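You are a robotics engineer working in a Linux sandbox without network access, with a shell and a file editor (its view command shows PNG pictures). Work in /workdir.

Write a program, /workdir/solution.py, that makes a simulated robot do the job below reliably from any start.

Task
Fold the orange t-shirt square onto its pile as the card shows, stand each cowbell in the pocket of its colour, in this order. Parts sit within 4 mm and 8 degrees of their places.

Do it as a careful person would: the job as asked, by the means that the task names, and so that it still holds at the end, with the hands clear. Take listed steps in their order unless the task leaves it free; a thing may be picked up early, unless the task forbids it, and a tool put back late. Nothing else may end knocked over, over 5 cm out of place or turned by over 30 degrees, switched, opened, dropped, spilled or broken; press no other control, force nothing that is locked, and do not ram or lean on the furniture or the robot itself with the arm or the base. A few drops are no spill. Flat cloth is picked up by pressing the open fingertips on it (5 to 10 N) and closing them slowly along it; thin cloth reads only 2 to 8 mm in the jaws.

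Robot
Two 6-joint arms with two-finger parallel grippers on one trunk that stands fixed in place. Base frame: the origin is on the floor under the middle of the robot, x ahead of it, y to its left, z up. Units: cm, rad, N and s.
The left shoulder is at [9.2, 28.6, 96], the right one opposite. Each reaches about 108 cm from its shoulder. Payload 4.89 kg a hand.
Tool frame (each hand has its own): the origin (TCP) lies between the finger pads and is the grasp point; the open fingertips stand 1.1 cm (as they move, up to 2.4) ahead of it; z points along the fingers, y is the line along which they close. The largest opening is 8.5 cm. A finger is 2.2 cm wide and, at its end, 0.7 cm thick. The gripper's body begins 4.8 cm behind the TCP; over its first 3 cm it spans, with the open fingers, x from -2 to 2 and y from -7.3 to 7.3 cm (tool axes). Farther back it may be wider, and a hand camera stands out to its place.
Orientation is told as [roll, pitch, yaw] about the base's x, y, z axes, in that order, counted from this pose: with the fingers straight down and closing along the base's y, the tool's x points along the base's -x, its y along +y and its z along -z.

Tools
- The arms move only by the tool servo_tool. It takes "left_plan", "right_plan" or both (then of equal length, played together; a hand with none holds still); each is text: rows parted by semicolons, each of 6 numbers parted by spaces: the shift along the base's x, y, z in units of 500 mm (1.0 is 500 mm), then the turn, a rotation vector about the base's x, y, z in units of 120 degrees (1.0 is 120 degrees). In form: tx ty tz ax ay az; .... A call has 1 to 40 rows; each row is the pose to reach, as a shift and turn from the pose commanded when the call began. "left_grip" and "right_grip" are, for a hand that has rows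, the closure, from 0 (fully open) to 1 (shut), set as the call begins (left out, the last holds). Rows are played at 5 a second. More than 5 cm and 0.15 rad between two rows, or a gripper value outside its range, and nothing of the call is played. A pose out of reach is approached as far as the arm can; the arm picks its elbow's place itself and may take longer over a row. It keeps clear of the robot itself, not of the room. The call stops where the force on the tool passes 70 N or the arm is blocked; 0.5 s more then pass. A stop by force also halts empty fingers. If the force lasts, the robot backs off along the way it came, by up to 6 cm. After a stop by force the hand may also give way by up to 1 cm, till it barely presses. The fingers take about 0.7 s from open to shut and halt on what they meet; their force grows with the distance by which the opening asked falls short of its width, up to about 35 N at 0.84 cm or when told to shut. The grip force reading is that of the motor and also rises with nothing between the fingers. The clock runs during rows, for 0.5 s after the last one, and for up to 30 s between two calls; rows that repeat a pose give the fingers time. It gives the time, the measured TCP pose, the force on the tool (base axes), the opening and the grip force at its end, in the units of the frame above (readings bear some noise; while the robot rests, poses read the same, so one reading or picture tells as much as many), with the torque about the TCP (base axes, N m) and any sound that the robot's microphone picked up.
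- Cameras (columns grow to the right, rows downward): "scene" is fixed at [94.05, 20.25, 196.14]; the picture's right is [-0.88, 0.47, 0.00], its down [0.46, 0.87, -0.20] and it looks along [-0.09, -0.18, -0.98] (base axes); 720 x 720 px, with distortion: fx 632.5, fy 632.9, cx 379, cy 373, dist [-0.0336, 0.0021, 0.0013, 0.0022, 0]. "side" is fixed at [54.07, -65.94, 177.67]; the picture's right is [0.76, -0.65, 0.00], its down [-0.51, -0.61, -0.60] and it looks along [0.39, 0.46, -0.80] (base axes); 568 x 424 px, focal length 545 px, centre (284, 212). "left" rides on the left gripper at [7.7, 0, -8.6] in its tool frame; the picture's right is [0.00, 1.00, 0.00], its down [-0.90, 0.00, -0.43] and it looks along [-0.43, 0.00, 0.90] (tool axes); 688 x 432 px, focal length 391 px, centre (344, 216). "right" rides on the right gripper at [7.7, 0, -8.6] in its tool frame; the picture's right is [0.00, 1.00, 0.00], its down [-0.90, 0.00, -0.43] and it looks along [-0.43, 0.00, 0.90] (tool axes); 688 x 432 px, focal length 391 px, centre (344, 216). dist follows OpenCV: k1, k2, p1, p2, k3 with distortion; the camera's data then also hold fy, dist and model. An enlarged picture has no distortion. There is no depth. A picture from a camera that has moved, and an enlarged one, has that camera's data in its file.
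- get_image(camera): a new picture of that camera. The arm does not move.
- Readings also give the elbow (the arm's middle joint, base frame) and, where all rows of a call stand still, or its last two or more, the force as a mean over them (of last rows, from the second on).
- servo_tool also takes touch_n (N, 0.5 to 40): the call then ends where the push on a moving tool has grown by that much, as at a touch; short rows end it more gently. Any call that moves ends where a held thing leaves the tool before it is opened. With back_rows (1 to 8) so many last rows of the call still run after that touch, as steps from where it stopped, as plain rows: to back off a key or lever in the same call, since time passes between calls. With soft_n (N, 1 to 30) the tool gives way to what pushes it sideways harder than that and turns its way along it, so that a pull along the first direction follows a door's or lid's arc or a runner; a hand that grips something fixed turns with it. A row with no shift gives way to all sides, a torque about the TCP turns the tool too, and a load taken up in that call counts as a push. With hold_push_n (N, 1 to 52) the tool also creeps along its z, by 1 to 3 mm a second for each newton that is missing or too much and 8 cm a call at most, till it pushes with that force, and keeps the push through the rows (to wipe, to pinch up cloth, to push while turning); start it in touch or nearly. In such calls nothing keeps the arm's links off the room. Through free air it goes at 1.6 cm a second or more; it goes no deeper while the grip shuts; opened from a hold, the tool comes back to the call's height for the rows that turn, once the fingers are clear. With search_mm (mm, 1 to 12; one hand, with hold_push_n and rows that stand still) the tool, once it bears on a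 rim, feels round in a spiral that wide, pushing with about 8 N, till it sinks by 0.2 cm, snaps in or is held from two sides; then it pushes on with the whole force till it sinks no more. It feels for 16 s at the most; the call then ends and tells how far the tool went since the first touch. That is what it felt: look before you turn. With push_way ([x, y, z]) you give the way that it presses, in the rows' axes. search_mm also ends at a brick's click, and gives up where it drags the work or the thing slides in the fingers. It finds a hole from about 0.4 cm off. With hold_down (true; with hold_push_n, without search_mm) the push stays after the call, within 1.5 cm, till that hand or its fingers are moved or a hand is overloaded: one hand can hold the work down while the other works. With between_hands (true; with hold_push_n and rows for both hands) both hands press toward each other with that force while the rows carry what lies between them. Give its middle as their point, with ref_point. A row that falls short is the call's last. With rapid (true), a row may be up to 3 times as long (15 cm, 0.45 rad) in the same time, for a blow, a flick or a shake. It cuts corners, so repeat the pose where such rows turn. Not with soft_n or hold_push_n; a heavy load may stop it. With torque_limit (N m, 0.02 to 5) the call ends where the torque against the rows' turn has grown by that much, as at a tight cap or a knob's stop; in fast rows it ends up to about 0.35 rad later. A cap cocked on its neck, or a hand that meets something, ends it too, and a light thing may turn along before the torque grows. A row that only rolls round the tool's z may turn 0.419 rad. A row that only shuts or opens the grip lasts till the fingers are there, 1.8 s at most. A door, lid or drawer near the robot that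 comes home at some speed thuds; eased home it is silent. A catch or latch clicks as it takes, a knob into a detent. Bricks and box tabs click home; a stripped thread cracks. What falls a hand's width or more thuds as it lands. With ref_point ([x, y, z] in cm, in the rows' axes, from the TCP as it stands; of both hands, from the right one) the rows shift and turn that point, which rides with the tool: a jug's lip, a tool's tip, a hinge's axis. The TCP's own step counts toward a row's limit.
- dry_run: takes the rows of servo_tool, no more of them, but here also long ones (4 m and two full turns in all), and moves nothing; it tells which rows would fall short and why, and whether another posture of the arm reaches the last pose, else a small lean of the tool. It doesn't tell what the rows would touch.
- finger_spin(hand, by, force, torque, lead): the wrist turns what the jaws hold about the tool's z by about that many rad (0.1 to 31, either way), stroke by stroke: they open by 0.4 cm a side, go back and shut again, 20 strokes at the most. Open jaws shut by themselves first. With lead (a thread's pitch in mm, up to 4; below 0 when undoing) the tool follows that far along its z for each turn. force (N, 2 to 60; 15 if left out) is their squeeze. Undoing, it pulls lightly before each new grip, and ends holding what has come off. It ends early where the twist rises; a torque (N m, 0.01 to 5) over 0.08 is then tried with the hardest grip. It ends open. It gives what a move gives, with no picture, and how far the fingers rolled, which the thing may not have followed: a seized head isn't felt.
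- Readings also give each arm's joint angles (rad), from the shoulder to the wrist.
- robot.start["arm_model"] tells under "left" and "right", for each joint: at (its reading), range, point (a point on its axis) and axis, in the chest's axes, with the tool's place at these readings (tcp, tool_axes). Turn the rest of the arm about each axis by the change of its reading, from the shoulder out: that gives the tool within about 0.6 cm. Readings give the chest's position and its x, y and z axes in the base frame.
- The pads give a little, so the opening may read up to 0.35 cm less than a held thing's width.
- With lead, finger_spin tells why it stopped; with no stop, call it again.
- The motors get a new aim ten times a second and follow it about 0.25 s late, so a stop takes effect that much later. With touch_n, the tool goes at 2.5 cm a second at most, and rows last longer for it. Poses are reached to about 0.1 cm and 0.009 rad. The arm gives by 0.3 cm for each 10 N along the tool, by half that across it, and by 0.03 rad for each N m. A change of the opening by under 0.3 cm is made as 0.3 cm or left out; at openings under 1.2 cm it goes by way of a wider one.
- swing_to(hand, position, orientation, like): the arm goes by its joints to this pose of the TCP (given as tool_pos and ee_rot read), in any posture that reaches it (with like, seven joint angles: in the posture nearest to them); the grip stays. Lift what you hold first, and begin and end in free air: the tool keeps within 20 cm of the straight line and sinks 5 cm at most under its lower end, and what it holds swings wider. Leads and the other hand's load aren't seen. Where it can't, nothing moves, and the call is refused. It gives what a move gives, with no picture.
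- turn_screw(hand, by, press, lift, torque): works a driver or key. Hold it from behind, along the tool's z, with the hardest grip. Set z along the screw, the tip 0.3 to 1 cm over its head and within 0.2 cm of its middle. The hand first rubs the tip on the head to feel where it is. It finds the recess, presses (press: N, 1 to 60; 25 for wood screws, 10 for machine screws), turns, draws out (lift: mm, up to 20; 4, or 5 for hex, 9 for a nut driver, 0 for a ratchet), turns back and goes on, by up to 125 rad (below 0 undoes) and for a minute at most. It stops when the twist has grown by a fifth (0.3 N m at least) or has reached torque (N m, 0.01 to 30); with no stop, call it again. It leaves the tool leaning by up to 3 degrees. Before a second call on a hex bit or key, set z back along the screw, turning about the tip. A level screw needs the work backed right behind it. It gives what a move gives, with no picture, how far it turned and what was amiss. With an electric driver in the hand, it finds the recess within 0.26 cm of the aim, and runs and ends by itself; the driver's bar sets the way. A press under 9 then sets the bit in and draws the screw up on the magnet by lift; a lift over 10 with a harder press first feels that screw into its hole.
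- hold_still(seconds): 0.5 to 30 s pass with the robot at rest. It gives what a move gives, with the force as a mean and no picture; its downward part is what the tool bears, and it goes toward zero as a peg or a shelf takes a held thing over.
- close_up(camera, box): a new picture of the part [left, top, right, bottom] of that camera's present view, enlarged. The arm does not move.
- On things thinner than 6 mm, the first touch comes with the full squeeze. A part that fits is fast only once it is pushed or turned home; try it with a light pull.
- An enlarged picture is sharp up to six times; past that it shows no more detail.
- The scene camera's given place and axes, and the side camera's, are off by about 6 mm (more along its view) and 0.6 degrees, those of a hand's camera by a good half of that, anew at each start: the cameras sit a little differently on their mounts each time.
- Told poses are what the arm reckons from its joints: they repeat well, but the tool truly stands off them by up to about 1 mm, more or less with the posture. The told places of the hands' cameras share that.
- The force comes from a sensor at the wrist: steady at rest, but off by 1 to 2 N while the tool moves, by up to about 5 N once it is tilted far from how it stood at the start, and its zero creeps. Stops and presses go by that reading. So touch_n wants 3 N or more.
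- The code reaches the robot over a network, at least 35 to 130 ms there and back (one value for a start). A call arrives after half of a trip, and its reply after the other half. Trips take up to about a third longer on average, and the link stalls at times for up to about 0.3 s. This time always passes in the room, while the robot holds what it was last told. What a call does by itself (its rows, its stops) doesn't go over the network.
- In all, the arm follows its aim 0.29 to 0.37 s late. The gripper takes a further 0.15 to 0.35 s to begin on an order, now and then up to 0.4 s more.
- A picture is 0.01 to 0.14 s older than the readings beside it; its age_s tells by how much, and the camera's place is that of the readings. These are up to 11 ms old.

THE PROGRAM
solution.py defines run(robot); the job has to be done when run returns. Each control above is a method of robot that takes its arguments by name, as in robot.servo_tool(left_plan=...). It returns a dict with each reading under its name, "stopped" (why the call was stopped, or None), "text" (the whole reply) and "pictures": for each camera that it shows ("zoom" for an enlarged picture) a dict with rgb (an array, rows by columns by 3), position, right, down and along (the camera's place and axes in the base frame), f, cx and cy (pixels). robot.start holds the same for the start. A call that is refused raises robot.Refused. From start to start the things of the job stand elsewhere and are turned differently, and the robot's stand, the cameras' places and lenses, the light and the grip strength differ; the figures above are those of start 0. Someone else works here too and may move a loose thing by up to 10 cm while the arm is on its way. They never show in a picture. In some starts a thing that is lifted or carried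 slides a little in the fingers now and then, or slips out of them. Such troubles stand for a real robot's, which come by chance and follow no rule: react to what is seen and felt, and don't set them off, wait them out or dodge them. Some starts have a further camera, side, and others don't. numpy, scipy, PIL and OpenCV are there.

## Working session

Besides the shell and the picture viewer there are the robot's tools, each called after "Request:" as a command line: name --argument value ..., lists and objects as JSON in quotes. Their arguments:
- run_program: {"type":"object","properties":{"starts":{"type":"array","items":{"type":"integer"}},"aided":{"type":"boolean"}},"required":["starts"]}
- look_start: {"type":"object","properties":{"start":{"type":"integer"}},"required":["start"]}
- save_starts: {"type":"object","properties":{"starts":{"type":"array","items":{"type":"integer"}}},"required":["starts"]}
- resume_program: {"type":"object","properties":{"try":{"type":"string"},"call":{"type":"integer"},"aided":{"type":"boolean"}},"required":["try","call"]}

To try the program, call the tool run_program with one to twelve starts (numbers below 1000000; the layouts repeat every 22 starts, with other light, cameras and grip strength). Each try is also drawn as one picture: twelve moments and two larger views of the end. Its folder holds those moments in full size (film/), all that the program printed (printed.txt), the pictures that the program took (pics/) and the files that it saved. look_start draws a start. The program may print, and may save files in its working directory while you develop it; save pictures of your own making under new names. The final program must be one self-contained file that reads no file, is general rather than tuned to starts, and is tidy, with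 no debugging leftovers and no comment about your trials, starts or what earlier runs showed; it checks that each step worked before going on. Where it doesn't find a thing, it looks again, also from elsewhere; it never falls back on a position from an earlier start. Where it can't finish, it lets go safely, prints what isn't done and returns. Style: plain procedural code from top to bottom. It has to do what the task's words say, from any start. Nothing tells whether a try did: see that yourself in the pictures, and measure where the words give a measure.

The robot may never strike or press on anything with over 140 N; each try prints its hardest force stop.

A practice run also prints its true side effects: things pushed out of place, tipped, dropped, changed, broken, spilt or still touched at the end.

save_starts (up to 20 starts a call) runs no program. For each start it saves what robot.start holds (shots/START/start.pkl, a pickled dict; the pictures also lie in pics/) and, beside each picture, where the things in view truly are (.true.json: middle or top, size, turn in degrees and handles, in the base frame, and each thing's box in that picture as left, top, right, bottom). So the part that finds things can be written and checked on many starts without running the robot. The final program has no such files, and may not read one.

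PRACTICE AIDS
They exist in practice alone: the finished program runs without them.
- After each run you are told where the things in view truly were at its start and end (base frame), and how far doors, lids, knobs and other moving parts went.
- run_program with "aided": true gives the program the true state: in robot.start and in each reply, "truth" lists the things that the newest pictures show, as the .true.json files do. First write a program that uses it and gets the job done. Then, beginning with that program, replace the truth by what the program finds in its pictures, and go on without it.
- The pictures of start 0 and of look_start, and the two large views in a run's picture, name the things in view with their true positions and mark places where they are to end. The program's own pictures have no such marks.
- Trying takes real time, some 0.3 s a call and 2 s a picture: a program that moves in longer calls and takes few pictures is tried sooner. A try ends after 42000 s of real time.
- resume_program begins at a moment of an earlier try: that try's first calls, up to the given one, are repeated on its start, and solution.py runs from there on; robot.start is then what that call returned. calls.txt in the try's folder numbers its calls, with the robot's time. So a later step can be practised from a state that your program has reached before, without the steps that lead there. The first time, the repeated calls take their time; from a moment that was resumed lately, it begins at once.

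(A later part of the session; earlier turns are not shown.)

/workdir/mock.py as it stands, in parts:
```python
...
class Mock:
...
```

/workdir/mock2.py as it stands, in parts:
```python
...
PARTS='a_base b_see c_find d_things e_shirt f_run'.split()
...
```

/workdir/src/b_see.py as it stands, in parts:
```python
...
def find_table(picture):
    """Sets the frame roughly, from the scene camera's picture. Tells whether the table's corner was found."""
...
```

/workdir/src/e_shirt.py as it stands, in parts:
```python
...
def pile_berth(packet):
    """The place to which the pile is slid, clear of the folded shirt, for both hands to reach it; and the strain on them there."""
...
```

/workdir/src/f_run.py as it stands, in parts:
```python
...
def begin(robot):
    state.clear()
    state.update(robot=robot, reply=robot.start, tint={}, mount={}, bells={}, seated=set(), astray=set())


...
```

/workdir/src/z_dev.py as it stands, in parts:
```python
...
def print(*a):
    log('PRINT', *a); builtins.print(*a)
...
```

```bash
cd /workdir && cat src/c_find.py; cat mock2.py; cat par.sh
```

```text
def on_table(places, margin=0.0):
    middle = np.array([TABLE_DEPTH, -TABLE_WIDTH]) / 2
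    return to_rectangle(places, middle, 0.0, np.abs(middle)) < -margin


def nearest_colour(chroma, names):
    """For each chroma, the index of the name that it resembles most."""
    return np.linalg.norm(chroma[..., None, :] - np.array([CHROMA[name] for name in names]), axis=-1).argmin(-1)


def chroma_inside(shot, corners):
    """The colour of the part of a picture that these points span. Its palest pixels, the glare, don't count."""
    mask = np.zeros(shot["rgb"].shape[:2], np.uint8)
    cv2.fillConvexPoly(mask, cv2.convexHull(pixels(shot, corners).astype(np.int32)), 1)
    if not mask.any():
        return np.zeros(2)
    rgb = shot["rgb"][mask > 0] + 3.0
    chroma = np.log(rgb[:, ::2] / rgb[:, 1:2]) - state["tint"][shot["camera"]]
    return np.median(chroma[np.argsort(-np.linalg.norm(chroma, axis=1))[:len(chroma) // 2 + 1]], 0)


# ---------------------------------------------------------------- finding the board

def box(middle, yaw, half, height):
    corners = np.array([(1, 1), (-1, 1), (-1, -1), (1, -1)]) * half @ about_z(yaw)[:2, :2].T + middle
    return np.column_stack([corners, np.full(4, height)])


def pocket_place(board, index):
    return board[0] + (index - 2) * POCKET_PITCH * heading(board[1] + 90)


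def board_outline(place, yaw):
    lines = [box(place, yaw, BOARD_HALF, POCKET_FLOOR)]
    for index in range(5):
        lines += [box(pocket_place((place, yaw), index), yaw, half, POCKET_RIM) for half in ((2.4, 1.79), (2.0, 1.42))]
    return np.vstack([pieces(line, True, 0.5) for line in lines])


def fit_board(shot, board, span):
    """The board's middle and yaw (across its length) near a guess, or None."""
    score, place, yaw = best_fit(shot, board_outline, board[0], board[1] + np.arange(-3, 4) * 2.0, span, 0.2)
    return (place, yaw) if score > 0.33 else None


def spot_board(shot):
    """Searches a picture for the board, a bar that is not coloured like the table. Also tells whether both its ends show."""
    view = plan_view(shot, (30, -45), (40, 55), 2.0, 2)
    odd = (view["seen"] & on_table(view["places"], -1) & (np.linalg.norm(view["chroma"], axis=-1) > 0.22)).astype(np.float32)
    window = grid(16, 0.5)[:, 1::-1].reshape(65, 65, 2)
    best = (0.0,)
    for yaw in range(0, 180, 5):
        gap = to_rectangle(window, np.zeros(2), yaw, BOARD_HALF)
        inside, around = gap < -0.3, (gap > 0.5) & (gap < 2.5)
        scores = cv2.filter2D(odd, -1, (inside / inside.sum() - around / around.sum()).astype(np.float32))
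        if scores.max() > best[0]:
            best = scores.max(), view["places"].reshape(-1, 2)[scores.argmax()], yaw
    board = fit_board(shot, best[1:], 2.0) if best[0] > 0.5 else None
    return board, board is not None and view["seen"][to_rectangle(view["places"], *board, BOARD_HALF + (0, 3)) < 0].mean() > 0.96


def pocket_colours(shot, board):
    """The pockets' colours along the board, or None unless they are the five of the bells."""
    chroma = [chroma_inside(shot, box(pocket_place(board, index), board[1], (1.5, 1.0), 2.1)) for index in range(5)]
    names = [COLOURS[index] for index in nearest_colour(np.array(chroma), COLOURS)]
    return names if len(set(names)) == 5 else None


# ---------------------------------------------------------------- finding the bells

def bell_rings():
    """Points on the bell's mouth, shoulder and crown; x is its long side and z runs up to its loop."""
    angles = np.radians(np.arange(0, 360, 15))
    oval = np.column_stack([np.sign(part) * np.abs(part) ** 0.59 for part in (np.cos(angles), np.sin(angles))] + [np.ones(24)])
    return np.vstack([oval * ring for ring in ((1.81, 1.25, 0.0), (1.42, 0.99, 4.0), (1.24, 0.88, 4.4))])


BELL_BODY = bell_rings()
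BELL_LOOP = np.array([(-0.86, 0, 4.5), (-0.86, 0, 5.52), (-0.61, 0, 5.77), (0.61, 0, 5.77), (0.86, 0, 5.52), (0.86, 0, 4.5)])
# A bell rests on its mouth, its broad side or its narrow side: for each, its turn and the height of its mouth's middle.
RESTS = [(Rotation.from_euler("zy", angles, degrees=True).as_matrix(), height)
         for angles, height in (((0, 0), 0.0), ((90, 94), 1.25), ((0, 96), 1.81))]


def bell_pose(place, yaw, floor=0.0, rest=0):
    """The pose of the middle of the mouth of a bell that rests at this place."""
    turn = about_z(yaw) @ RESTS[rest][0]
    return np.array([*(place - 2.95 * turn[:2, 2]), floor + RESTS[rest][1]]), turn


def bell_place(pose):
    return pose[0][:2] + 2.95 * pose[1][:2, 2]


def rest_of(pose):
    return int(np.argmax(np.abs(pose[1][2, ::-1])))


def floor_of(pose):
    return pose[0][2] - RESTS[rest_of(pose)][1]


def stands(pose):
    return rest_of(pose) == 0


def bell_outline(shot, pose):
    body, loop = (points @ pose[1].T + pose[0] for points in (BELL_BODY, BELL_LOOP))
    hull = cv2.convexHull(pixels(shot, body).astype(np.float32), returnPoints=False)[:, 0]
    wire = pieces(loop)
    across = np.cross(wire[:, 1] - wire[:, 0], wire[:, 0] - shot["position"])
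    across = 0.15 * (across / np.linalg.norm(across, axis=1, keepdims=True))[:, None]
    crown = [pieces(body[-24:], True)] if stands(pose) else []
    return np.vstack([pieces(body[hull], True), wire + across, wire - across, *crown])


def bell_colour(shot, pose):
    core = (BELL_BODY * (0.7, 0.7, 0.8) + (0, 0, 0.6)) @ pose[1].T + pose[0]
    names = (*COLOURS, "cloth")
    return names[nearest_colour(chroma_inside(shot, core), names)]


def fit_resting(shot, place, span, floor, rest):
    score, place, yaw = best_fit(shot, lambda at, yaw: bell_outline(shot, bell_pose(at, yaw, floor, rest)),
                                 place, np.arange(0, 360 if rest else 180, 15.0), span, 0.2)
    return score, bell_pose(place, yaw, floor, rest)


def fit_bell(shot, place, span, floor=0.0, before=0):
    """The score and pose of the bell that fits best near a place; in doubt it rests as it did before."""
    fits = [fit_resting(shot, place, span, floor, rest) for rest in range(len(RESTS))]
    return max(fits, key=lambda fit: fit[0] * (1.0 if rest_of(fit[1]) == before else 0.85))


def spot_bell(shot, colour, middle, half):
    """Searches a part of the table for a bell: tries its outline on each patch that has its colour."""
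    view = plan_view(shot, middle, half, 2.2, 4)
    to_board = to_rectangle(view["places"], *state["board"], BOARD_HALF)
    free = ~grown(~view["seen"], 5) & on_table(view["places"], -1) & (to_board > 0.6)
    kinds = nearest_colour(view["chroma"], CHROMA)
    patches = kinds == COLOURS.index(colour)
    if colour == "silver":
        ground = cv2.medianBlur((view["light"] * 40).astype(np.uint8), 31) / 40
        patches &= ~grown(opened(~patches, 3), 5)
        patches &= (np.abs(view["light"] - ground) > 0.25) | (view["chroma"][..., 0] > 0.13)
    before = rest_of(state["bells"][colour]) if colour in state["bells"] else 0
    fits = [fit_bell(shot, view["places"][patch].mean(0), 1.8, before=before)
            for patch in blobs(grown(opened(patches & free, 2), 3), 18)[:5]]
    fits = [fit for fit in fits if fit[0] > 0.38 and bell_colour(shot, fit[1]) == colour]
    return max(fits, key=lambda fit: fit[0], default=(0.0, None))


# ---------------------------------------------------------------- finding cloth

def cloth_mask(view):
    """Where a view shows orange cloth, its print included."""
    red, blue, scale = view["chroma"][..., 0], view["chroma"][..., 1], view["scale"]
    inland = on_table(view["behind"], TABLE_RIM + 0.7) & view["seen"]
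    warm = (red > 0.42) & (blue < -0.3) & (inland | (red + blue / 3 > 0.4))
    orange = opened(warm & view["seen"] & (nearest_colour(view["chroma"], ("cloth", "gold", "red")) == 0), 0.5 * scale)
    if orange.any():
        pale = (red > 0.25) & (red + blue > 0.04) & (view["light"] > np.median(view["light"][orange]) + 0.3)
        orange |= opened(pale, 0.4 * scale) & grown(orange, 6 * scale)
    gaps = ~grown(~grown(orange, 5 * scale), 5 * scale)
    printed = (np.linalg.norm(view["chroma"], axis=-1) > 0.17) & inland
    return opened(orange | opened(gaps & printed, 0.5 * scale), 0.5 * scale)


def outline_of(view, mask):
    contour = max(cv2.findContours(mask.astype(np.uint8), cv2.RETR_EXTERNAL, cv2.CHAIN_APPROX_NONE)[0], key=len)[:, 0]
    return view["places"][contour[:, 1], contour[:, 0]]


def rectangle_of(outline, near_yaw=0.0):
    """The smallest rectangle round an outline as middle, yaw and half sizes; of its four yaws, the nearest."""
    yaw = near_yaw + wrap(cv2.minAreaRect(outline.astype(np.float32))[2] - near_yaw, 90)
    local = outline @ about_z(yaw)[:2, :2]
    return about_z(yaw)[:2, :2] @ (local.max(0) + local.min(0)) / 2, yaw, np.ptp(local, axis=0) / 2


def cloth_bodies(shot):
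    """The outlines of the bulky pieces of cloth in a picture, largest first."""
    view = plan_view(shot, (21, -75), (24, 48), 3.0, 3)
    mask = cloth_mask(view)
    for hole in blobs(~mask, 1)[1:]:
        mask |= hole
    return [outline_of(view, part) for part in blobs(opened(mask, 9 * 3), 120 * 9)]


def shirt_outline(shot, middle, half, height):
    """The outline of the loose shirt, or None."""
    view = plan_view(shot, middle, half, height, 6)
    places = view["places"]
    apart = (to_rectangle(places, *state["pile"]) > 0.8) & (to_rectangle(places, *state["board"], BOARD_HALF) > 1.0)
    parts = blobs(opened(cloth_mask(view) & apart, 7), 150 * 36)
    return outline_of(view, parts[0]) if parts else None


def heap_ends(outline):
    """The corner of the sleeve that sticks out beside the heap's deepest notch, and the tip opposite to it."""
    hull = np.sort(cv2.convexHull(outline.astype(np.float32), returnPoints=False)[:, 0])
    bays = [np.take(outline, range(a, b + 1), 0, mode="wrap") for a, b in zip(hull, [*hull[1:], hull[0] + len(outline)])]
    bay = max(bays, key=lambda points: to_segment(points, points[0], points[-1]).sum())
    middle = outline.mean(0)
    sleeve = max(bay[0], bay[-1], key=lambda end: wrap(bearing(end - middle) - bearing(bay.mean(0) - middle)))
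    axis = bearing(middle - sleeve)
    return outline[np.argmin(outline @ heading(axis - 15))], outline[np.argmax(outline @ heading(axis + 12))]


def pile_rectangle(shot, middle, height):
    """The pile's top as a rectangle whose yaw points from the print to the collar, or None."""
    view = plan_view(shot, middle, 26, height - 0.8, 5)
    mask = cloth_mask(view)
    if "packet" in state:
        mask &= to_rectangle(view["behind"], *state["packet"]) > 0.3
    for hole in blobs(~mask, 1)[1:]:
        mask |= hole
    parts = [rectangle_of(outline_of(view, part)) for part in blobs(opened(mask, 9 * 5), 250 * 25)]
    if not parts:
        return None
    middle, yaw, half = min(parts, key=lambda part: np.linalg.norm(part[0] - middle))
    inside = to_rectangle(view["places"], middle, yaw, half) < -1.5
    printed = view["places"][inside & (view["chroma"][..., 0] < 0.4)]
    yaws = yaw + np.array([0, 180]) + 90 * (half[1] > half[0])
    away = middle - printed.mean(0) if len(printed) else heading(0)
    return middle, wrap(max(yaws, key=lambda angle: away @ heading(angle))), np.sort(half)[::-1]


# ---------------------------------------------------------------- surveys

def spot_bell_on_board(shot, colour):
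    fits = [fit_bell(shot, pocket_place(state["board"], index), 3.0, POCKET_RIM - 0.3) for index in range(5)]
    fits = [fit for fit in fits if fit[0] > 0.38 and bell_colour(shot, fit[1]) == colour]
    return max(fits, key=lambda fit: fit[0], default=(0.0, None))


def examine_bell(colour, place):
    """The pose of a bell that has fallen. From one side a standing bell can look like a lying one, so two views have to agree."""
    outward = bearing(place - state["shoulder"][nearer_hand(place)][:2])
    shots = [look(place, 30, 20, outward + turn) for turn in (-45, 45)]
    to_board = to_rectangle(place, *state["board"], BOARD_HALF)
    options = []
    for floor, rest in itertools.product([0.0] * int(to_board > -2) + [POCKET_RIM - 0.3] * int(to_board < 2), range(len(RESTS))):
        fits = [fit_resting(shot, place, 2.6, floor, rest) for shot in shots]
        scores = [score * (bell_colour(shot, pose) == colour) for shot, (score, pose) in zip(shots, fits)]
        options.append((sum(scores) - 0.15 * min(2.0, np.linalg.norm(fits[0][1][0] - fits[1][1][0])), fits[np.argmax(scores)][1]))
    return max(options, key=lambda option: option[0])[1]


def survey(shot=None):
    """Finds the board and every bell that isn't in its pocket, from further viewpoints while one is missing."""
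    views = [((16, -24), 54, 0.0), ((42, -24), 50, 0.0), ((18, -56), 50, None), ((10, -12), 36, None),
             ((10, -38), 36, None), ((30, -12), 36, None), ((30, -38), 36, None), ((22, -85), 50, None)]
    if state["astray"]:
        views.insert(1, (state["board"][0], 34, None))
    board, bells = None, {}
    for index, (place, distance, yaw) in enumerate(views):
        if index or shot is None:
            shot = look(place, distance, yaw=yaw)
        if board is None:
            board, whole = spot_board(shot)
            if not whole or "pockets" not in state and not pocket_colours(shot, board):
                if board is not None and index < 4:
                    views.insert(index + 1, (board[0], 44 + 3 * index, None))
                board = None
                continue
            note_board(shot, board)
            bells = {colour: pocket_pose(colour) for colour in state["seated"]}
        for colour in set(COLOURS) - set(bells):
            score, pose = spot_bell(shot, colour, place, (30, 40))
            beside = pose is not None and to_rectangle(bell_place(pose), *state["board"], BOARD_HALF) < 7
            if colour in state["astray"] and (beside or pose is None and distance < 40):
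                pose = max((score, pose), spot_bell_on_board(shot, colour), key=lambda fit: fit[0])[1]
            if pose is not None:
                bells[colour] = pose
        if len(bells) == len(COLOURS):
            break
    if board is None:
        raise Trouble("the board with the pockets cannot be found")
    state["bells"] = {colour: examine_bell(colour, bell_place(pose)) if colour in state["astray"] else pose for colour, pose in bells.items()}


def note_board(shot, board):
    """Keeps the board's pose, always counted from the same end, and on first sight its pockets' colours."""
    if "pockets" in state:
        board = board[0], state["board"][1] + wrap(board[1] - state["board"][1], 180)
    else:
        state["pockets"] = pocket_colours(shot, board)
    state["board"] = board


def pocket_pose(colour):
    return bell_pose(pocket_place(state["board"], state["pockets"].index(colour)), state["board"][1], POCKET_FLOOR)


def survey_cloth():
    """Finds the pile and the loose shirt; the pile is the bigger of the two."""
    for place, distance in (((20, -80), 54), ((18, -70), 60), ((22, -95), 50)):
        bodies = cloth_bodies(look(place, distance, yaw=0.0, hand="right"))
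        if len(bodies) >= 2:
            state["pile"], state["heap"] = rectangle_of(bodies[0]), bodies[1]
            return
    raise Trouble("the shirt and its pile cannot be found")


def first_survey():
    """Finds the table, puts the frame on its corner as a hand's camera sees it, and finds the things."""
    if not find_table(state["robot"].start["pictures"]["scene"]):
        travel({})
        if not find_table(state["robot"].get_image(camera="scene")["pictures"]["scene"]):
            raise Trouble("the table cannot be found")
    shot = look((16, -24), 54, yaw=0.0)
    edges = table_edge(plan_view(shot, (0, -25), (7, 22)), 0), table_edge(plan_view(shot, (22, 0), (18, 7)), 1)
    shift = np.array([offset if length > 12 else 0.0 for offset, length in edges])
    shift_frame(shift)
    survey(dict(shot, position=shot["position"] - (*shift, 0)))
    survey_cloth()
"""offline audit with idealised perception: python3 mock2.py [-v] [-b] starts"""
import sys,os,time,traceback,numpy as np,cv2
from mock import Mock,K,R0,Rot
from dev_util import load,tile,save
PARTS='a_base b_see c_find d_things e_shirt f_run'.split()
if '-d' in sys.argv: PARTS+=['z_dev','x_log','x_full']; os.makedirs('/workdir/tmp/mock_start5',exist_ok=True); os.chdir('/workdir/tmp/mock_start5'); open('log.txt','w')
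def dense(P): 
    P=np.array(P+P[:1],float); r=np.concatenate([[0],np.cumsum(np.linalg.norm(np.diff(P,axis=0),axis=1))]); t=np.arange(0,r[-1],.15); return np.stack([np.interp(t,r,P[:,i]) for i in(0,1)],1)
def go(k,verbose,bells_only):
    G={}; exec(compile(''.join(open('/workdir/src/%s.py'%p).read() for p in PARTS),'core','exec'),G); st=G['state']; m=Mock(k); T=m.T; g=type('g',(),G)
    W={}; ev=[]
    def tf(n): t=T[n]; return (st['axes'].T@(np.array(t['centre'])-st['origin']))[:2],t['yaw']-g.bearing(st['axes'][:,0]) if 'yaw' in t else 0
    def init():
        if W: return
        W['board']=tf('prize board'); W['home']=W['board']; W['bells']={c:g.bell_pose(*tf(c+' cowbell')) for c in g.COLOURS}; W['bells0']=dict(W['bells']); W['heap']=tf('orange t-shirt')[0]; W['held']=None; W['stage']=0
        PILES={0:(19,-99,14),3:(15,-98,-7),4:(21,-101,-2),5:(15,-97,9),6:(18,-92,15),7:(18,-95,-22),9:(18,-100,0),13:(22,-89,20),14:(20,-85,5),15:(18,-102,0),16:(20,-88,0),17:(20,-95,0),19:(18,-94,29),21:(18,-91,0)}
        n=[n for n in T if 'folded' in n]; W['pile']=(tf(n[0])[0],g.wrap(tf(n[0])[1]+90,180),np.array([10.9,9.1])) if n else (np.array(PILES[k%22][:2],float),PILES[k%22][2],np.array([10.9,9.1]))
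    def inview(sh,p): uv=g.pixels(sh,np.array([*p,2.])); return 15<uv[0]<673 and 15<uv[1]<(420 if abs(uv[0]-344)<110 else 265)
    def spot_board(sh): init(); return (W['board'],True) if inview(sh,W['board'][0]) else (None,False)
    def near(p): return min(W['bells'],key=lambda c:np.linalg.norm(g.bell_place(W['bells'][c])-p))
    G.update(note_mount=lambda *a:None,table_edge=(lambda f:lambda v,a:f(v,a) if 'left' not in st['tint'] and 'right' not in st['tint'] else (0.,0.))(G['table_edge']),spot_board=spot_board,fit_board=lambda *a:W['board'],pocket_colours=lambda *a:list(g.COLOURS),
      spot_bell=lambda sh,c,*a:(1,W['bells'][c]) if inview(sh,g.bell_place(W['bells'][c])) else (0,None),spot_bell_on_board=lambda *a:(0,None),fit_bell=lambda sh,p,*a:(1,W['bells'][near(p)]),bell_colour=lambda sh,pose:near(g.bell_place(pose)),held_bell=lambda sh,h,e:e,fit_resting=lambda sh,p,*a:(1,W['bells'][near(p)]),
      pile_rectangle=lambda *a:W['pile'])
    nt=G['note_tint']; G['note_tint']=lambda sh,*a:nt(sh,*a) if sh['camera']=='scene' else st['tint'].update({sh['camera']:0})
    circle=lambda c,r:np.array([c+r*g.heading(a) for a in range(0,360,4)])
    G['cloth_bodies']=lambda sh:[dense(g.box(*W['pile'],0)[:,:2].tolist()),circle(W['heap'],9)]
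    th={0:0,3:4,4:41,8:26,10:-2,11:-5,13:9,14:37,16:10,18:38,19:15,21:20}.get(k%22,20)
    G['heap_ends']=lambda o:(W['heap']+12*g.heading(90+th),W['heap']+11*g.heading(th-83))
    def shirt(sh,middle,half,h):
        s=W['stage']
        if s==0: return circle(W['heap'],10)
        fr,F=W['line']; tb=lambda P:P@fr[1][:2,:2].T+fr[0][:2]
        if s==1: return tb(dense([(4,15.5),(21,16),(22,22),(28,17),(32,7),(34,6),(33,0),(34,-6),(32,-7),(28,-17),(22,-22),(21,-16),(4,-16.5)]))
        if s==2: return tb(dense([(0,22),(25,22),(25.5,-2),(30,-2),(33.5,-9),(23,-18),(14,-21),(2,-21),(0,-18)])+(F,0))
        if s==3: return tb(dense([(0,22),(17.5,22),(17.5,-18),(14,-21),(3,-21),(0,-18)])+(F,0))
        if s==4: return tb(dense([(0,22),(18.5,22),(18.5,0),(0,0)])+(F,0))+W.get('pshift',0)
    G['shirt_outline']=shirt
    def after(name,fn):
        f=G[name]
        def w(*a,**kw): r=f(*a,**kw); fn(r,*a); return r
        G[name]=w
    for i,n in enumerate(['spread_shirt','lay_face_down','fold_far_side','fold_in_half']): after(n,lambda r,*a,i=i:W.update(stage=i+1))
    def grips(r,places,packet,pile):
        if 'lift_onto_pile' in [f.name for f in traceback.extract_stack()]:
            W['turned']=pile[:2]; ev.append('GRIPS strain %.1f pile %s %.0f '%(r[0],np.round(pile[0]).tolist(),pile[1])+' '.join('%s lean %d cam %d'%(h[0],g.lean_of(t)*-np.sign(t[1,2])*g.SIDE[h],g.bearing(t[:,0])) for h,(p,t) in r[1].items()))
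    after('choose_grips',grips)
    after('draw_cloth',lambda r,stations,*a:ev.append('X'+'/'.join('%d'%max(g.extra_lean(h,x[h]) for x in stations) for h in g.HANDS)))
    after('choose_workplace',lambda r:(W.update(line=r),ev.append('line %.1f m%d front %.1f s%.1f'%(r[0][0][1],np.linalg.det(r[0][1]),r[1],st.get('strain',0)))))
    after('clear_area',lambda r,*a:W.update(cleared=(W['board'],dict(W['bells'])),area=a[0]))
    after('carry_bell',lambda r,c,*a:ev.append(c[:2]+('' if r else '!')))
    after('slide_board',lambda r,goal:ev.append('board'))
    after('pinch_poses',lambda r,gr,w:'pinch' in [f.name for f in traceback.extract_stack()] and ev.append('P none' if r is None else 'P'+'/'.join('%s%d'%(h[0],g.lean_of(x[1]))+('>%d,%d'%(g.lean_of(r[h][1]),g.wrap(g.bearing(r[h][1][:,1])-g.bearing(x[1][:,1]))) if g.angle_between(x,r[h])>1 else '') for h,x in gr.items())))
    sp=G['fetch_pile']
    def sp2(goal):
        if np.linalg.norm(goal-W['pile'][0])>=1.5: ev.append('PILE%s'%np.round(goal-W['pile'][0]).tolist()); W['pile']=(goal,*W['pile'][1:])
        return sp(goal)
    G['fetch_pile']=sp2
    G['stack_outline']=lambda:(G['look'](st['pile'][0],42,8,hand='right'),dense(g.box(*st['pile'],0)[:,:2].tolist()))[1]
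    after('push_stroke',lambda r,goal:np.linalg.norm(goal-st['pile'][0])>2.2 and ev.append('PUSH none %s'%np.round(goal-st['pile'][0],1) if r is None else 'PUSH%s %s%d'%(np.round(r[1][2][0]-r[1][1][0])[:2].tolist(),r[0][0],g.lean_of(r[1][0][1]))))
    def slid(r,place,shift,h,f):
        if h==5: W['heap']=W['heap']+shift; ev.append('HEAP%s'%np.round(shift))
        if h==3: W['pshift']=shift; ev.append('PACKET%s'%np.round(shift))
    after('press_and_slide',slid)
    servo=m.servo_tool
    def pose(h): p,R=m.P[h]; return st['axes'].T@(p-st['origin']),st['axes'].T@R@R0
    def servo2(**kw):
        before={h:pose(h) for h in m.P}; w0=dict(m.w); servo(**kw); stopped=None
        for h in m.P:
            H=W.get('held')
            if 'touch_n' in kw and 'press_and_slide' in [f.name for f in traceback.extract_stack()]: stopped='touch'
            if H and H[0]==h:
                if m.w[h]>H[2]+.2 and h+'_grip' in kw: W['held']=None
                else:
                    m.w[h]=H[2]
                    if H[1]=='board':
                        b=g.carried((np.array([*W['board'][0],0]),g.about_z(W['board'][1])),before[h],pose(h)); W['board']=(b[0][:2],W['board'][1]+g.wrap(g.bearing(b[1][:,0])-W['board'][1]))
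                    else:
                        b=g.carried(W['bells'][H[1]],before[h],pose(h)); fl=1.8 if g.to_rectangle(b[0][:2],*W['board'],g.BOARD_HALF)<0 else 0
                        if b[0][2]<fl-.01: m.P[h]=(m.P[h][0]+[0,0,fl-b[0][2]],m.P[h][1]); b=g.shifted(b,g.UP*(fl-b[0][2])); stopped='touch'
                        W['bells'][H[1]]=b
            elif W and m.w[h]<w0[h]-.5:
                p=pose(h)[0]; c=near(p[:2]); caller=[f.name for f in traceback.extract_stack()]
                if 'pick_bell' in caller and p[2]<7: W['held']=(h,c,2.0 if w0[h]<5 else 3.0); m.w[h]=W['held'][2]
                elif 'slide_board' in caller and p[2]<4: W['held']=(h,'board',6.5); m.w[h]=6.5
        return m.rep(stopped=stopped,**{h+'_contact_force':[0,0,7. if g.tips_of(pose(h))[2]<1.5 else 0] for h in m.P})
    m.servo_tool=servo2
    if bells_only:
        for n in('spread_shirt','lay_face_down','fold_far_side','fold_in_half','put_on_pile'): G[n]=lambda *a:st.pop('heap',0)
    t=time.time(); err=''
    G['print']=lambda *a:ev.append('PRINT '+' '.join(map(str,a)))
    try: G['run'](m)
    except Exception as e: err=repr(e) if isinstance(e,G['Trouble']) else traceback.format_exc()[-700:]
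    print('== %d sim %.0f s, %d calls, cpu %.0f:'%(k,m.t,m.n,time.time()-t),' '.join(ev),err)
    for i in m.issues[:(99 if verbose else 5)]: print('     ',i[:150])
    im=np.full((240,400,3),60,np.uint8); P=lambda q:(np.stack([10-np.asarray(q)[...,1],72-np.asarray(q)[...,0]],-1)*3).astype(np.int32)
    poly=lambda q,c:cv2.polylines(im,[P(q)],True,c,1)
    poly(g.box((34,-61),0,(34,61),0),(200,200,200)); poly(g.box(*W['pile'],0),(255,128,0)); poly(circle(W['heap'],10),(255,128,0)); poly(g.box(*W['home'],g.BOARD_HALF,0),(120,120,120))
    if 'area' in W: poly(g.box(*W['area'],0),(0,200,0))
    b,bs=W.get('cleared',(W['board'],W['bells'])); poly(g.box(*b,g.BOARD_HALF,0),(255,255,0))
    for c in bs: poly(circle(g.bell_place(bs[c]),1.7),(255,255,255)); poly([g.bell_place(bs[c]),g.bell_place(W['bells0'][c])],(120,120,255))
    if 'turned' in W: poly(g.box(*W['turned'],(11,9),0),(255,0,255))
    cv2.putText(im,str(k),(5,15),0,.5,(255,255,0)); return im
if __name__=='__main__':
    A=sys.argv[1:]; save('/workdir/tmp/a.jpg',tile([go(int(k),'-v' in A,'-b' in A) for k in A if k[0]!='-'],5))
#!/bin/bash
# parallel mock audit: ./par.sh [flags] -- layouts
cd /workdir; F=(); while [[ "$1" == -* ]]; do F+=("$1"); shift; done
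for k in "$@"; do echo $k; done | xargs -P $(nproc) -I{} sh -c "python3 mock2.py ${F[*]} {} > tmp/mock_{}.txt 2>&1"
for k in "$@"; do cat tmp/mock_$k.txt; done
```

```bash
cd /workdir && nproc && ./par.sh 3 13 14 16 17 2>&1 | cut -c1-600
```

```text
2
== 3 sim 453 s, 366 calls, cpu 19: line -34.1 m-1 front 2.6 s2.1 re go si bl board Pl15/r15>27,-30 X0/4 Pr32/l12 X0/10 X0/0 X0/0 Pr0/l0 X0/0 Pr38/l10>7,0 X16/0 PILE[-5.0, 30.0] GRIPS strain 1.6 pile [10.0, -68.0] -7 l lean 36 cam -90 r lean 0 cam -90 Pl37/r9 X2/0 X0/0 PUSH[5.0, -30.0] r37 board go si re gr bl 
== 13 sim 488 s, 406 calls, cpu 18: line -41.2 m-1 front 2.6 s2.1 re gr bl go board Pl15/r15>10,0 X0/6 Pr32/l12 X0/2 X0/0 X0/0 Pr0/l0 X0/0 Pr38/l10>7,0 X36/0 PACKET[ 1. 16.] PILE[-8.0, 21.0] GRIPS strain 99.9 pile [14.0, -68.0] 20 l lean 36 cam 90 r lean 0 cam -90 Pl37/r9 X0/0 X0/0 PUSH[8.0, -21.0] r37 board go si re gr bl 
      133 move_through:261<draw_cloth:1357<w:40<spread_shirt:1487 ['left trunk 32']
      235 move_through:261<let_go:1351<lift_onto_pile:1725<put_on_pile:1762 ['right q6 3.02']
      237 move_through:261<travel:317<look:489<<lambda>:58 ['right q6 3.02']
== 14 sim 502 s, 437 calls, cpu 23: line -47.0 m-1 front 1.8 s9.0 bl go re gr si board HEAP[-8. 15.] Pl15/r15>32,-29 X0/26 Pr32/l12 X0/38 X0/4 X0/28 Pr0>48,-59/l0 X0/0 Pr38/l10>7,0 X0/0 PILE[-10.0, 4.0] GRIPS strain 3.5 pile [10.0, -80.0] 5 l lean 23 cam 90 r lean 0 cam -90 Pl25/r9 X0/8 X0/6 PUSH[10.0, -4.0] r37 board go si re gr bl 
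      192 move_through:261<draw_cloth:1357<w:40<lay_face_down:1523 ['right spare -5.7']
      194 move_through:261<draw_cloth:1357<w:40<lay_face_down:1528 ['right spare -5.7']
      207 move_through:261<pinch:1327<fold_far_side:1545<w:40 ['right low -0.1']
      209 pinch:1334<fold_far_side:1545<w:40<fold_shirt:1807 ['right low -0.1']
      220 move_through:261<travel:317<pinch:1325<fold_in_half:1574 ['clear -1.7']
== 16 sim 233 s, 191 calls, cpu 10: line -29.4 m-1 front -1.5 s54.1 si go gr re bl board HEAP[-2. 31.] Pl15>27,0/r15 X8/0 P none PRINT Stopped, because the shirt lies out of reach. Not done: folding the shirt onto its pile; putting the board back; standing the cowbells in their pockets. 
      171 move_through:261<travel:317<pinch:1325<spread_shirt:1487 ['clear 0.9']
      177 move_through:261<draw_cloth:1357<w:40<spread_shirt:1487 ['right q6 3.04', 'clear -10.1']
      179 move_through:261<draw_cloth:1357<w:40<spread_shirt:1487 ['right q6 3.06', 'clear -10.4']
      181 move_through:261<draw_cloth:1357<w:40<spread_shirt:1487 ['right q6 3.04', 'clear -7.8']
      183 let_go:1350<spread_shirt:1490<w:40<fold_shirt:1805 ['right q6 3.04', 'clear -1.1']
== 17 sim 486 s, 386 calls, cpu 18: line -33.9 m-1 front 2.5 s3.2 si re go bl gr board Pl15>27,0/r15>17,0 X0/4 Pr32/l12 X0/14 X0/0 X0/0 Pr0>12,0/l0 X0/0 Pr38/l10>7,0 X16/0 PILE[-11.0, 28.0] GRIPS strain 0.8 pile [9.0, -66.0] 0 l lean 23 cam 90 r lean 0 cam -90 Pl25/r9 X0/0 X0/0 PUSH[11.0, -28.0] r37 board go si re gr bl 
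      209 move_through:261<press_and_slide:1394<w:40<fetch_pile:1603 ['right low -2.4']
      211 move_through:261<press_and_slide:1397<w:40<fetch_pile:1603 ['right low -2.4']
      213 move_through:261<press_and_slide:1398<w:40<fetch_pile:1603 ['right low -0.4']
```

```bash
cd /workdir; cat mock.py
```

```text
import sys,os,pickle,numpy as np
from scipy.spatial.transform import Rotation as Rot
from dev_util import load
R0=np.diag([-1.,1,-1]); UP=np.array([0,0,1.])
K={'np':np,'S':{},'play':None}; exec(open('/workdir/exp/kin.py').read().split('def audit')[0],K)
class Mock:
    class Refused(Exception): pass
    def __init__(s,k,verbose=False):
        d,T=load(k); s.start=d; d['truth']=list(T.values()); s.t=0; s.issues=[]; s.n=0; s.T=T
        s.P={h:(np.array(d[h+'_tool_pos']),np.eye(3)) for h in('left','right')}; s.w={'left':8.5,'right':8.5}
    def rep(s,**k):
        r=dict(s.start); r['text']=''; r['time']=round(s.t,1); r.pop('truth'); r['stopped']=None; s.n+=1
        for h in s.P: r[h+'_tool_pos']=list(s.P[h][0]); r[h+'_ee_rot']=list(Rot.from_matrix(s.P[h][1]).as_euler('xyz')); r[h+'_gripper_width']=s.w[h]
        r.update(k); return r
    def servo_tool(s,**k):
        Q={}; n=0
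        for h in s.P:
            if h+'_plan' not in k: continue
            rows=np.array([[float(x) for x in r.split()] for r in k[h+'_plan'].split(';')]); assert len(rows)<=40 and n in(0,len(rows)); n=len(rows)
            p,R=s.P[h]; Q[h]=[(p+r[:3]*50,Rot.from_rotvec(r[3:]*np.radians(120)).as_matrix()@R) for r in rows]
            for a,b in zip([s.P[h]]+Q[h],Q[h]): assert np.linalg.norm(a[0]-b[0])<=5.0 and Rot.from_matrix(a[1]@b[1].T).magnitude()<=0.15,(np.linalg.norm(a[0]-b[0]),Rot.from_matrix(a[1]@b[1].T).magnitude())
            if h+'_grip' in k: s.w[h]=max(0.3,8.5*(1-k[h+'_grip']))
        A={h:[(p,R@R0) for p,R in Q.get(h,[s.P[h]]*n)] for h in s.P}; out=[]
        for h in Q:
            C=[K['capsules'](h,*q) for q in A[h]]; sp=min(c[0]['spare'] for c in C); q6=max(abs(c[0]['q6']) for c in C); low=min(min(a[2],b[2])-r for _,c in C for a,b,r in c[:8]+c[9:])-74
            if sp<0.4: out.append('%s spare %.1f'%(h,sp))
            if q6>3.0: out.append('%s q6 %.2f'%(h,q6))
            if low<0.8: out.append('%s low %.1f'%(h,low))
            if min(c[0]['sn'] for c in C)<.4: out.append(h+' singular')
            near=min(np.hypot(*q[0][:2]) for q in A[h])
            if near<33: out.append('%s trunk %.0f'%(h,near))
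            s.P[h]=Q[h][-1]
        cl=min(K['clear'](l,r) for l,r in zip(A['left'],A['right']))
        if cl<2.5: out.append('clear %.1f'%cl)
        if out:
            f=sys._getframe(2); names=[]
            while f and len(names)<4:
                if f.f_code.co_name not in('call','play','move','wrapped'): names.append('%s:%d'%(f.f_code.co_name,f.f_lineno))
                f=f.f_back
            s.issues.append('%03d %s %s'%(s.n+1,'<'.join(names),out))
        s.t+=n*.2+.6
        return s.rep()
    def get_image(s,camera):
        c=dict(s.start['pictures'][camera])
        if camera in s.P:
            p,R=s.P[camera]; R=R@R0; c.update(position=p+R@[7.7,0,-8.6],right=R@[0,1.,0],down=R@[-.903,0,-.43],along=R@[-.43,0,.903])
        return s.rep(pictures={camera:c})
    def close_up(s,camera,box): return s.rep(pictures={'zoom':s.start['pictures'][camera]})
    def hold_still(s,seconds): s.t+=seconds; return s.rep()
if __name__=='__main__':
    for k in map(int,sys.argv[1:]):
        os.environ['MOCK']='1'; d=f'/workdir/tmp/mock_start{k}'; os.makedirs(d,exist_ok=True); os.chdir(d)
        if os.path.exists('log.txt'): os.remove('log.txt')
        G={}; exec(compile(open('/workdir/solution.py').read(),'/workdir/solution.py','exec'),G); m=Mock(k); G['run'](m); print('== start',k,'time %.0f'%m.t,'calls',m.n)
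        for i in m.issues: print('   ',i)
        t=open('log.txt').read()
        if 'Traceback' in t: print(t[t.index('Traceback'):][-900:])
```

```bash
cd /workdir && cat py.sh dl.py; cat > tmp/l13.py <<'E'
import sys,time,numpy as np
sys.argv=['x']
import mock2
from mock2 import *
G={}; exec(compile(''.join(open('/workdir/src/%s.py'%p).read() for p in PARTS),'core','exec'),G); st=G['state']; g=type('g',(),G)
for k,line,pile in ((13,-41.2,((22,-89),20)),(3,-34.1,((15,-98),-7)),(17,-33.9,((20,-95),0))):
    m=Mock(k); g.begin(m); g.find_table(m.start['pictures']['scene'])
    st['pile']=(np.array(pile[0],float),pile[1],np.array([10.9,9.1]))
    print(k,st['shoulder'])
    for dx in (0,-3):
      for s in (0,3,6,9,12,16):
        packet=(np.array([11.8+dx,line-11+s]),-90,np.array([11,9.2]))
        t=time.time(); b,strain=g.pile_berth(packet); print(dx,s,b.round(1),round(strain,1),'%.1fs'%(time.time()-t))
E
./py.sh tmp/l13.py
```

```text
#!/bin/bash
cd /workdir; PYTHONPATH=/workdir:$PYTHONPATH python3 "$@"
import sys,glob,pickle,numpy as np,cv2,os
sys.path.insert(0,'/workdir')
from dev_util import tile,save
def core(*parts):
    G={}; exec(compile(''.join(open('/workdir/src/'+p).read() for p in parts),'core','exec'),G); return G
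def shots(pat,tag=None,by=None):
    for d in sorted(glob.glob('/workdir/runs/'+pat)):
        if not os.path.exists(d+'/shots.pkl'): continue
        files=[f for f in sorted(glob.glob(d+'/pics/*.png'),key=lambda f:int(os.path.basename(f).split('_')[0])) if not os.path.basename(f).startswith('000_')]
        for i,s in enumerate(pickle.load(open(d+'/shots.pkl','rb'))):
            if tag and not (s['tag'] or '').startswith(tag): continue
            if by and by not in s['by']: continue
            f=files[i:i+1]
            if not f: continue
            s['shot']['rgb']=cv2.imread(f[0])[...,::-1].copy(); s['dir']=d; s['start']=int(d.split('start')[-1].split('_')[0]); s['file']=f[0]
            yield s
def tru(s,name):
    t=s['truth'][name]; return s['axes'].T@(np.array(t['centre'])-s['origin']),t.get('yaw',0)-np.degrees(np.arctan2(s['axes'][1,0],s['axes'][0,0])),t.get('tilt',0)
def label(im,t): im=np.ascontiguousarray(im); cv2.putText(im,str(t),(3,13),0,.45,(255,255,0),1); return im
def setup(G,s,cal={}):
    """put the core's state to that of a saved shot; returns the shot, calibrated"""
    st=G['state']; st.clear(); h=s['shot']['camera']
    st.update(origin=s['origin'],axes=s['axes'],reply=s['reply'],tint=dict(s['tint']),mount=dict(s['mount']))
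    G['set_frame'](s['origin'][:2],G['bearing'](s['axes'][:,0]))
    pic=dict(s['shot']); pic['position']=s['axes']@pic['position']+s['origin']
    for n in('right','down','along'): pic[n]=s['axes']@pic[n]
    if h!='scene' and h not in s['mount']:
        k=(s['dir'],h)
        if k not in cal:
            sv=[x for x in shots(os.path.basename(s['dir'])) if x['shot']['camera']==h]; sv=sv[-1] if s['start']%22==16 and h=='left' else sv[0]
            p2=dict(sv['shot'])
            for n in('right','down','along'): p2[n]=sv['axes']@p2[n]
            st['reply']=sv['reply']; G['note_mount'](h,p2); G['note_tint'](sv['shot'],(30,-60),(28,58)); cal[k]=(st['mount'][h],st['tint'][h]); st['reply']=s['reply']
        st['mount'][h],st['tint'][h]=cal[k]
    return G['in_table_frame'](pic,h)
13 {'left': array([ 7.74812772, 31.06003782, 22.        ]), 'right': array([-51.90744383, -28.07719904,  22.        ])}
0 0 [ 11.9 -77. ] 9.3 0.5s
0 3 [ 11.9 -74. ] 6.3 0.4s
0 6 [ 11.9 -71. ] 3.7 0.4s
0 9 [ 11.9 -68. ] 3.9 0.4s
0 12 [ 13.1 -68. ] 99.9 0.3s
0 16 [ 14.4 -68. ] 99.6 0.4s
-3 0 [ 11.9 -77. ] 9.3 0.5s
-3 3 [ 11.9 -74. ] 6.3 0.4s
-3 6 [ 11.9 -71. ] 3.7 0.4s
-3 9 [ 11.9 -68. ] 3.9 0.4s
-3 12 [ 11.9 -65. ] 8.4 0.4s
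-3 16 [ 14.4 -68. ] 99.6 0.4s
3 {'left': array([ 1.04018755, 37.91977076, 22.        ]), 'right': array([-57.83619065, -21.99326697,  22.        ])}
0 0 [ 10.4 -68. ] 1.6 0.4s
0 3 [ 11.  -69.1] 0.6 0.4s
0 6 [ 11.  -66.5] 0.6 0.6s
0 9 [ 11.  -63.9] 0.3 0.4s
0 12 [ 11.  -61.2] 0.3 0.4s
0 16 [ 11.6 -63.5] 0.3 0.5s
-3 0 [ 10.4 -68. ] 0.9 0.4s
-3 3 [ 11.  -69.1] 0.6 0.3s
-3 6 [ 11.  -66.5] 0.6 0.4s
-3 9 [ 11.  -63.9] 0.3 0.4s
-3 12 [ 11.  -61.2] 0.3 0.4s
-3 16 [ 11.6 -63.5] 0.3 0.6s
17 {'left': array([-0.35789025, 38.24939758, 22.        ]), 'right': array([-59.75485987, -21.14757204,  22.        ])}
0 0 [  9.4 -66.5] 0.8 0.7s
0 3 [ 10.7 -67.4] 0.6 0.4s
0 6 [ 10.7 -64.8] 0.6 0.4s
0 9 [ 10.7 -62.2] 0.3 0.4s
0 12 [ 12.  -64.6] 0.3 0.3s
0 16 [ 12.  -61.6] 0.3 0.4s
-3 0 [  9.4 -66.5] 0.8 0.4s
-3 3 [ 10.7 -67.4] 0.6 0.4s
-3 6 [ 10.7 -64.8] 0.6 0.4s
-3 9 [ 10.7 -62.2] 0.3 0.4s
-3 12 [ 12.  -64.6] 0.3 0.5s
-3 16 [ 12.  -61.6] 0.3 0.4s
```

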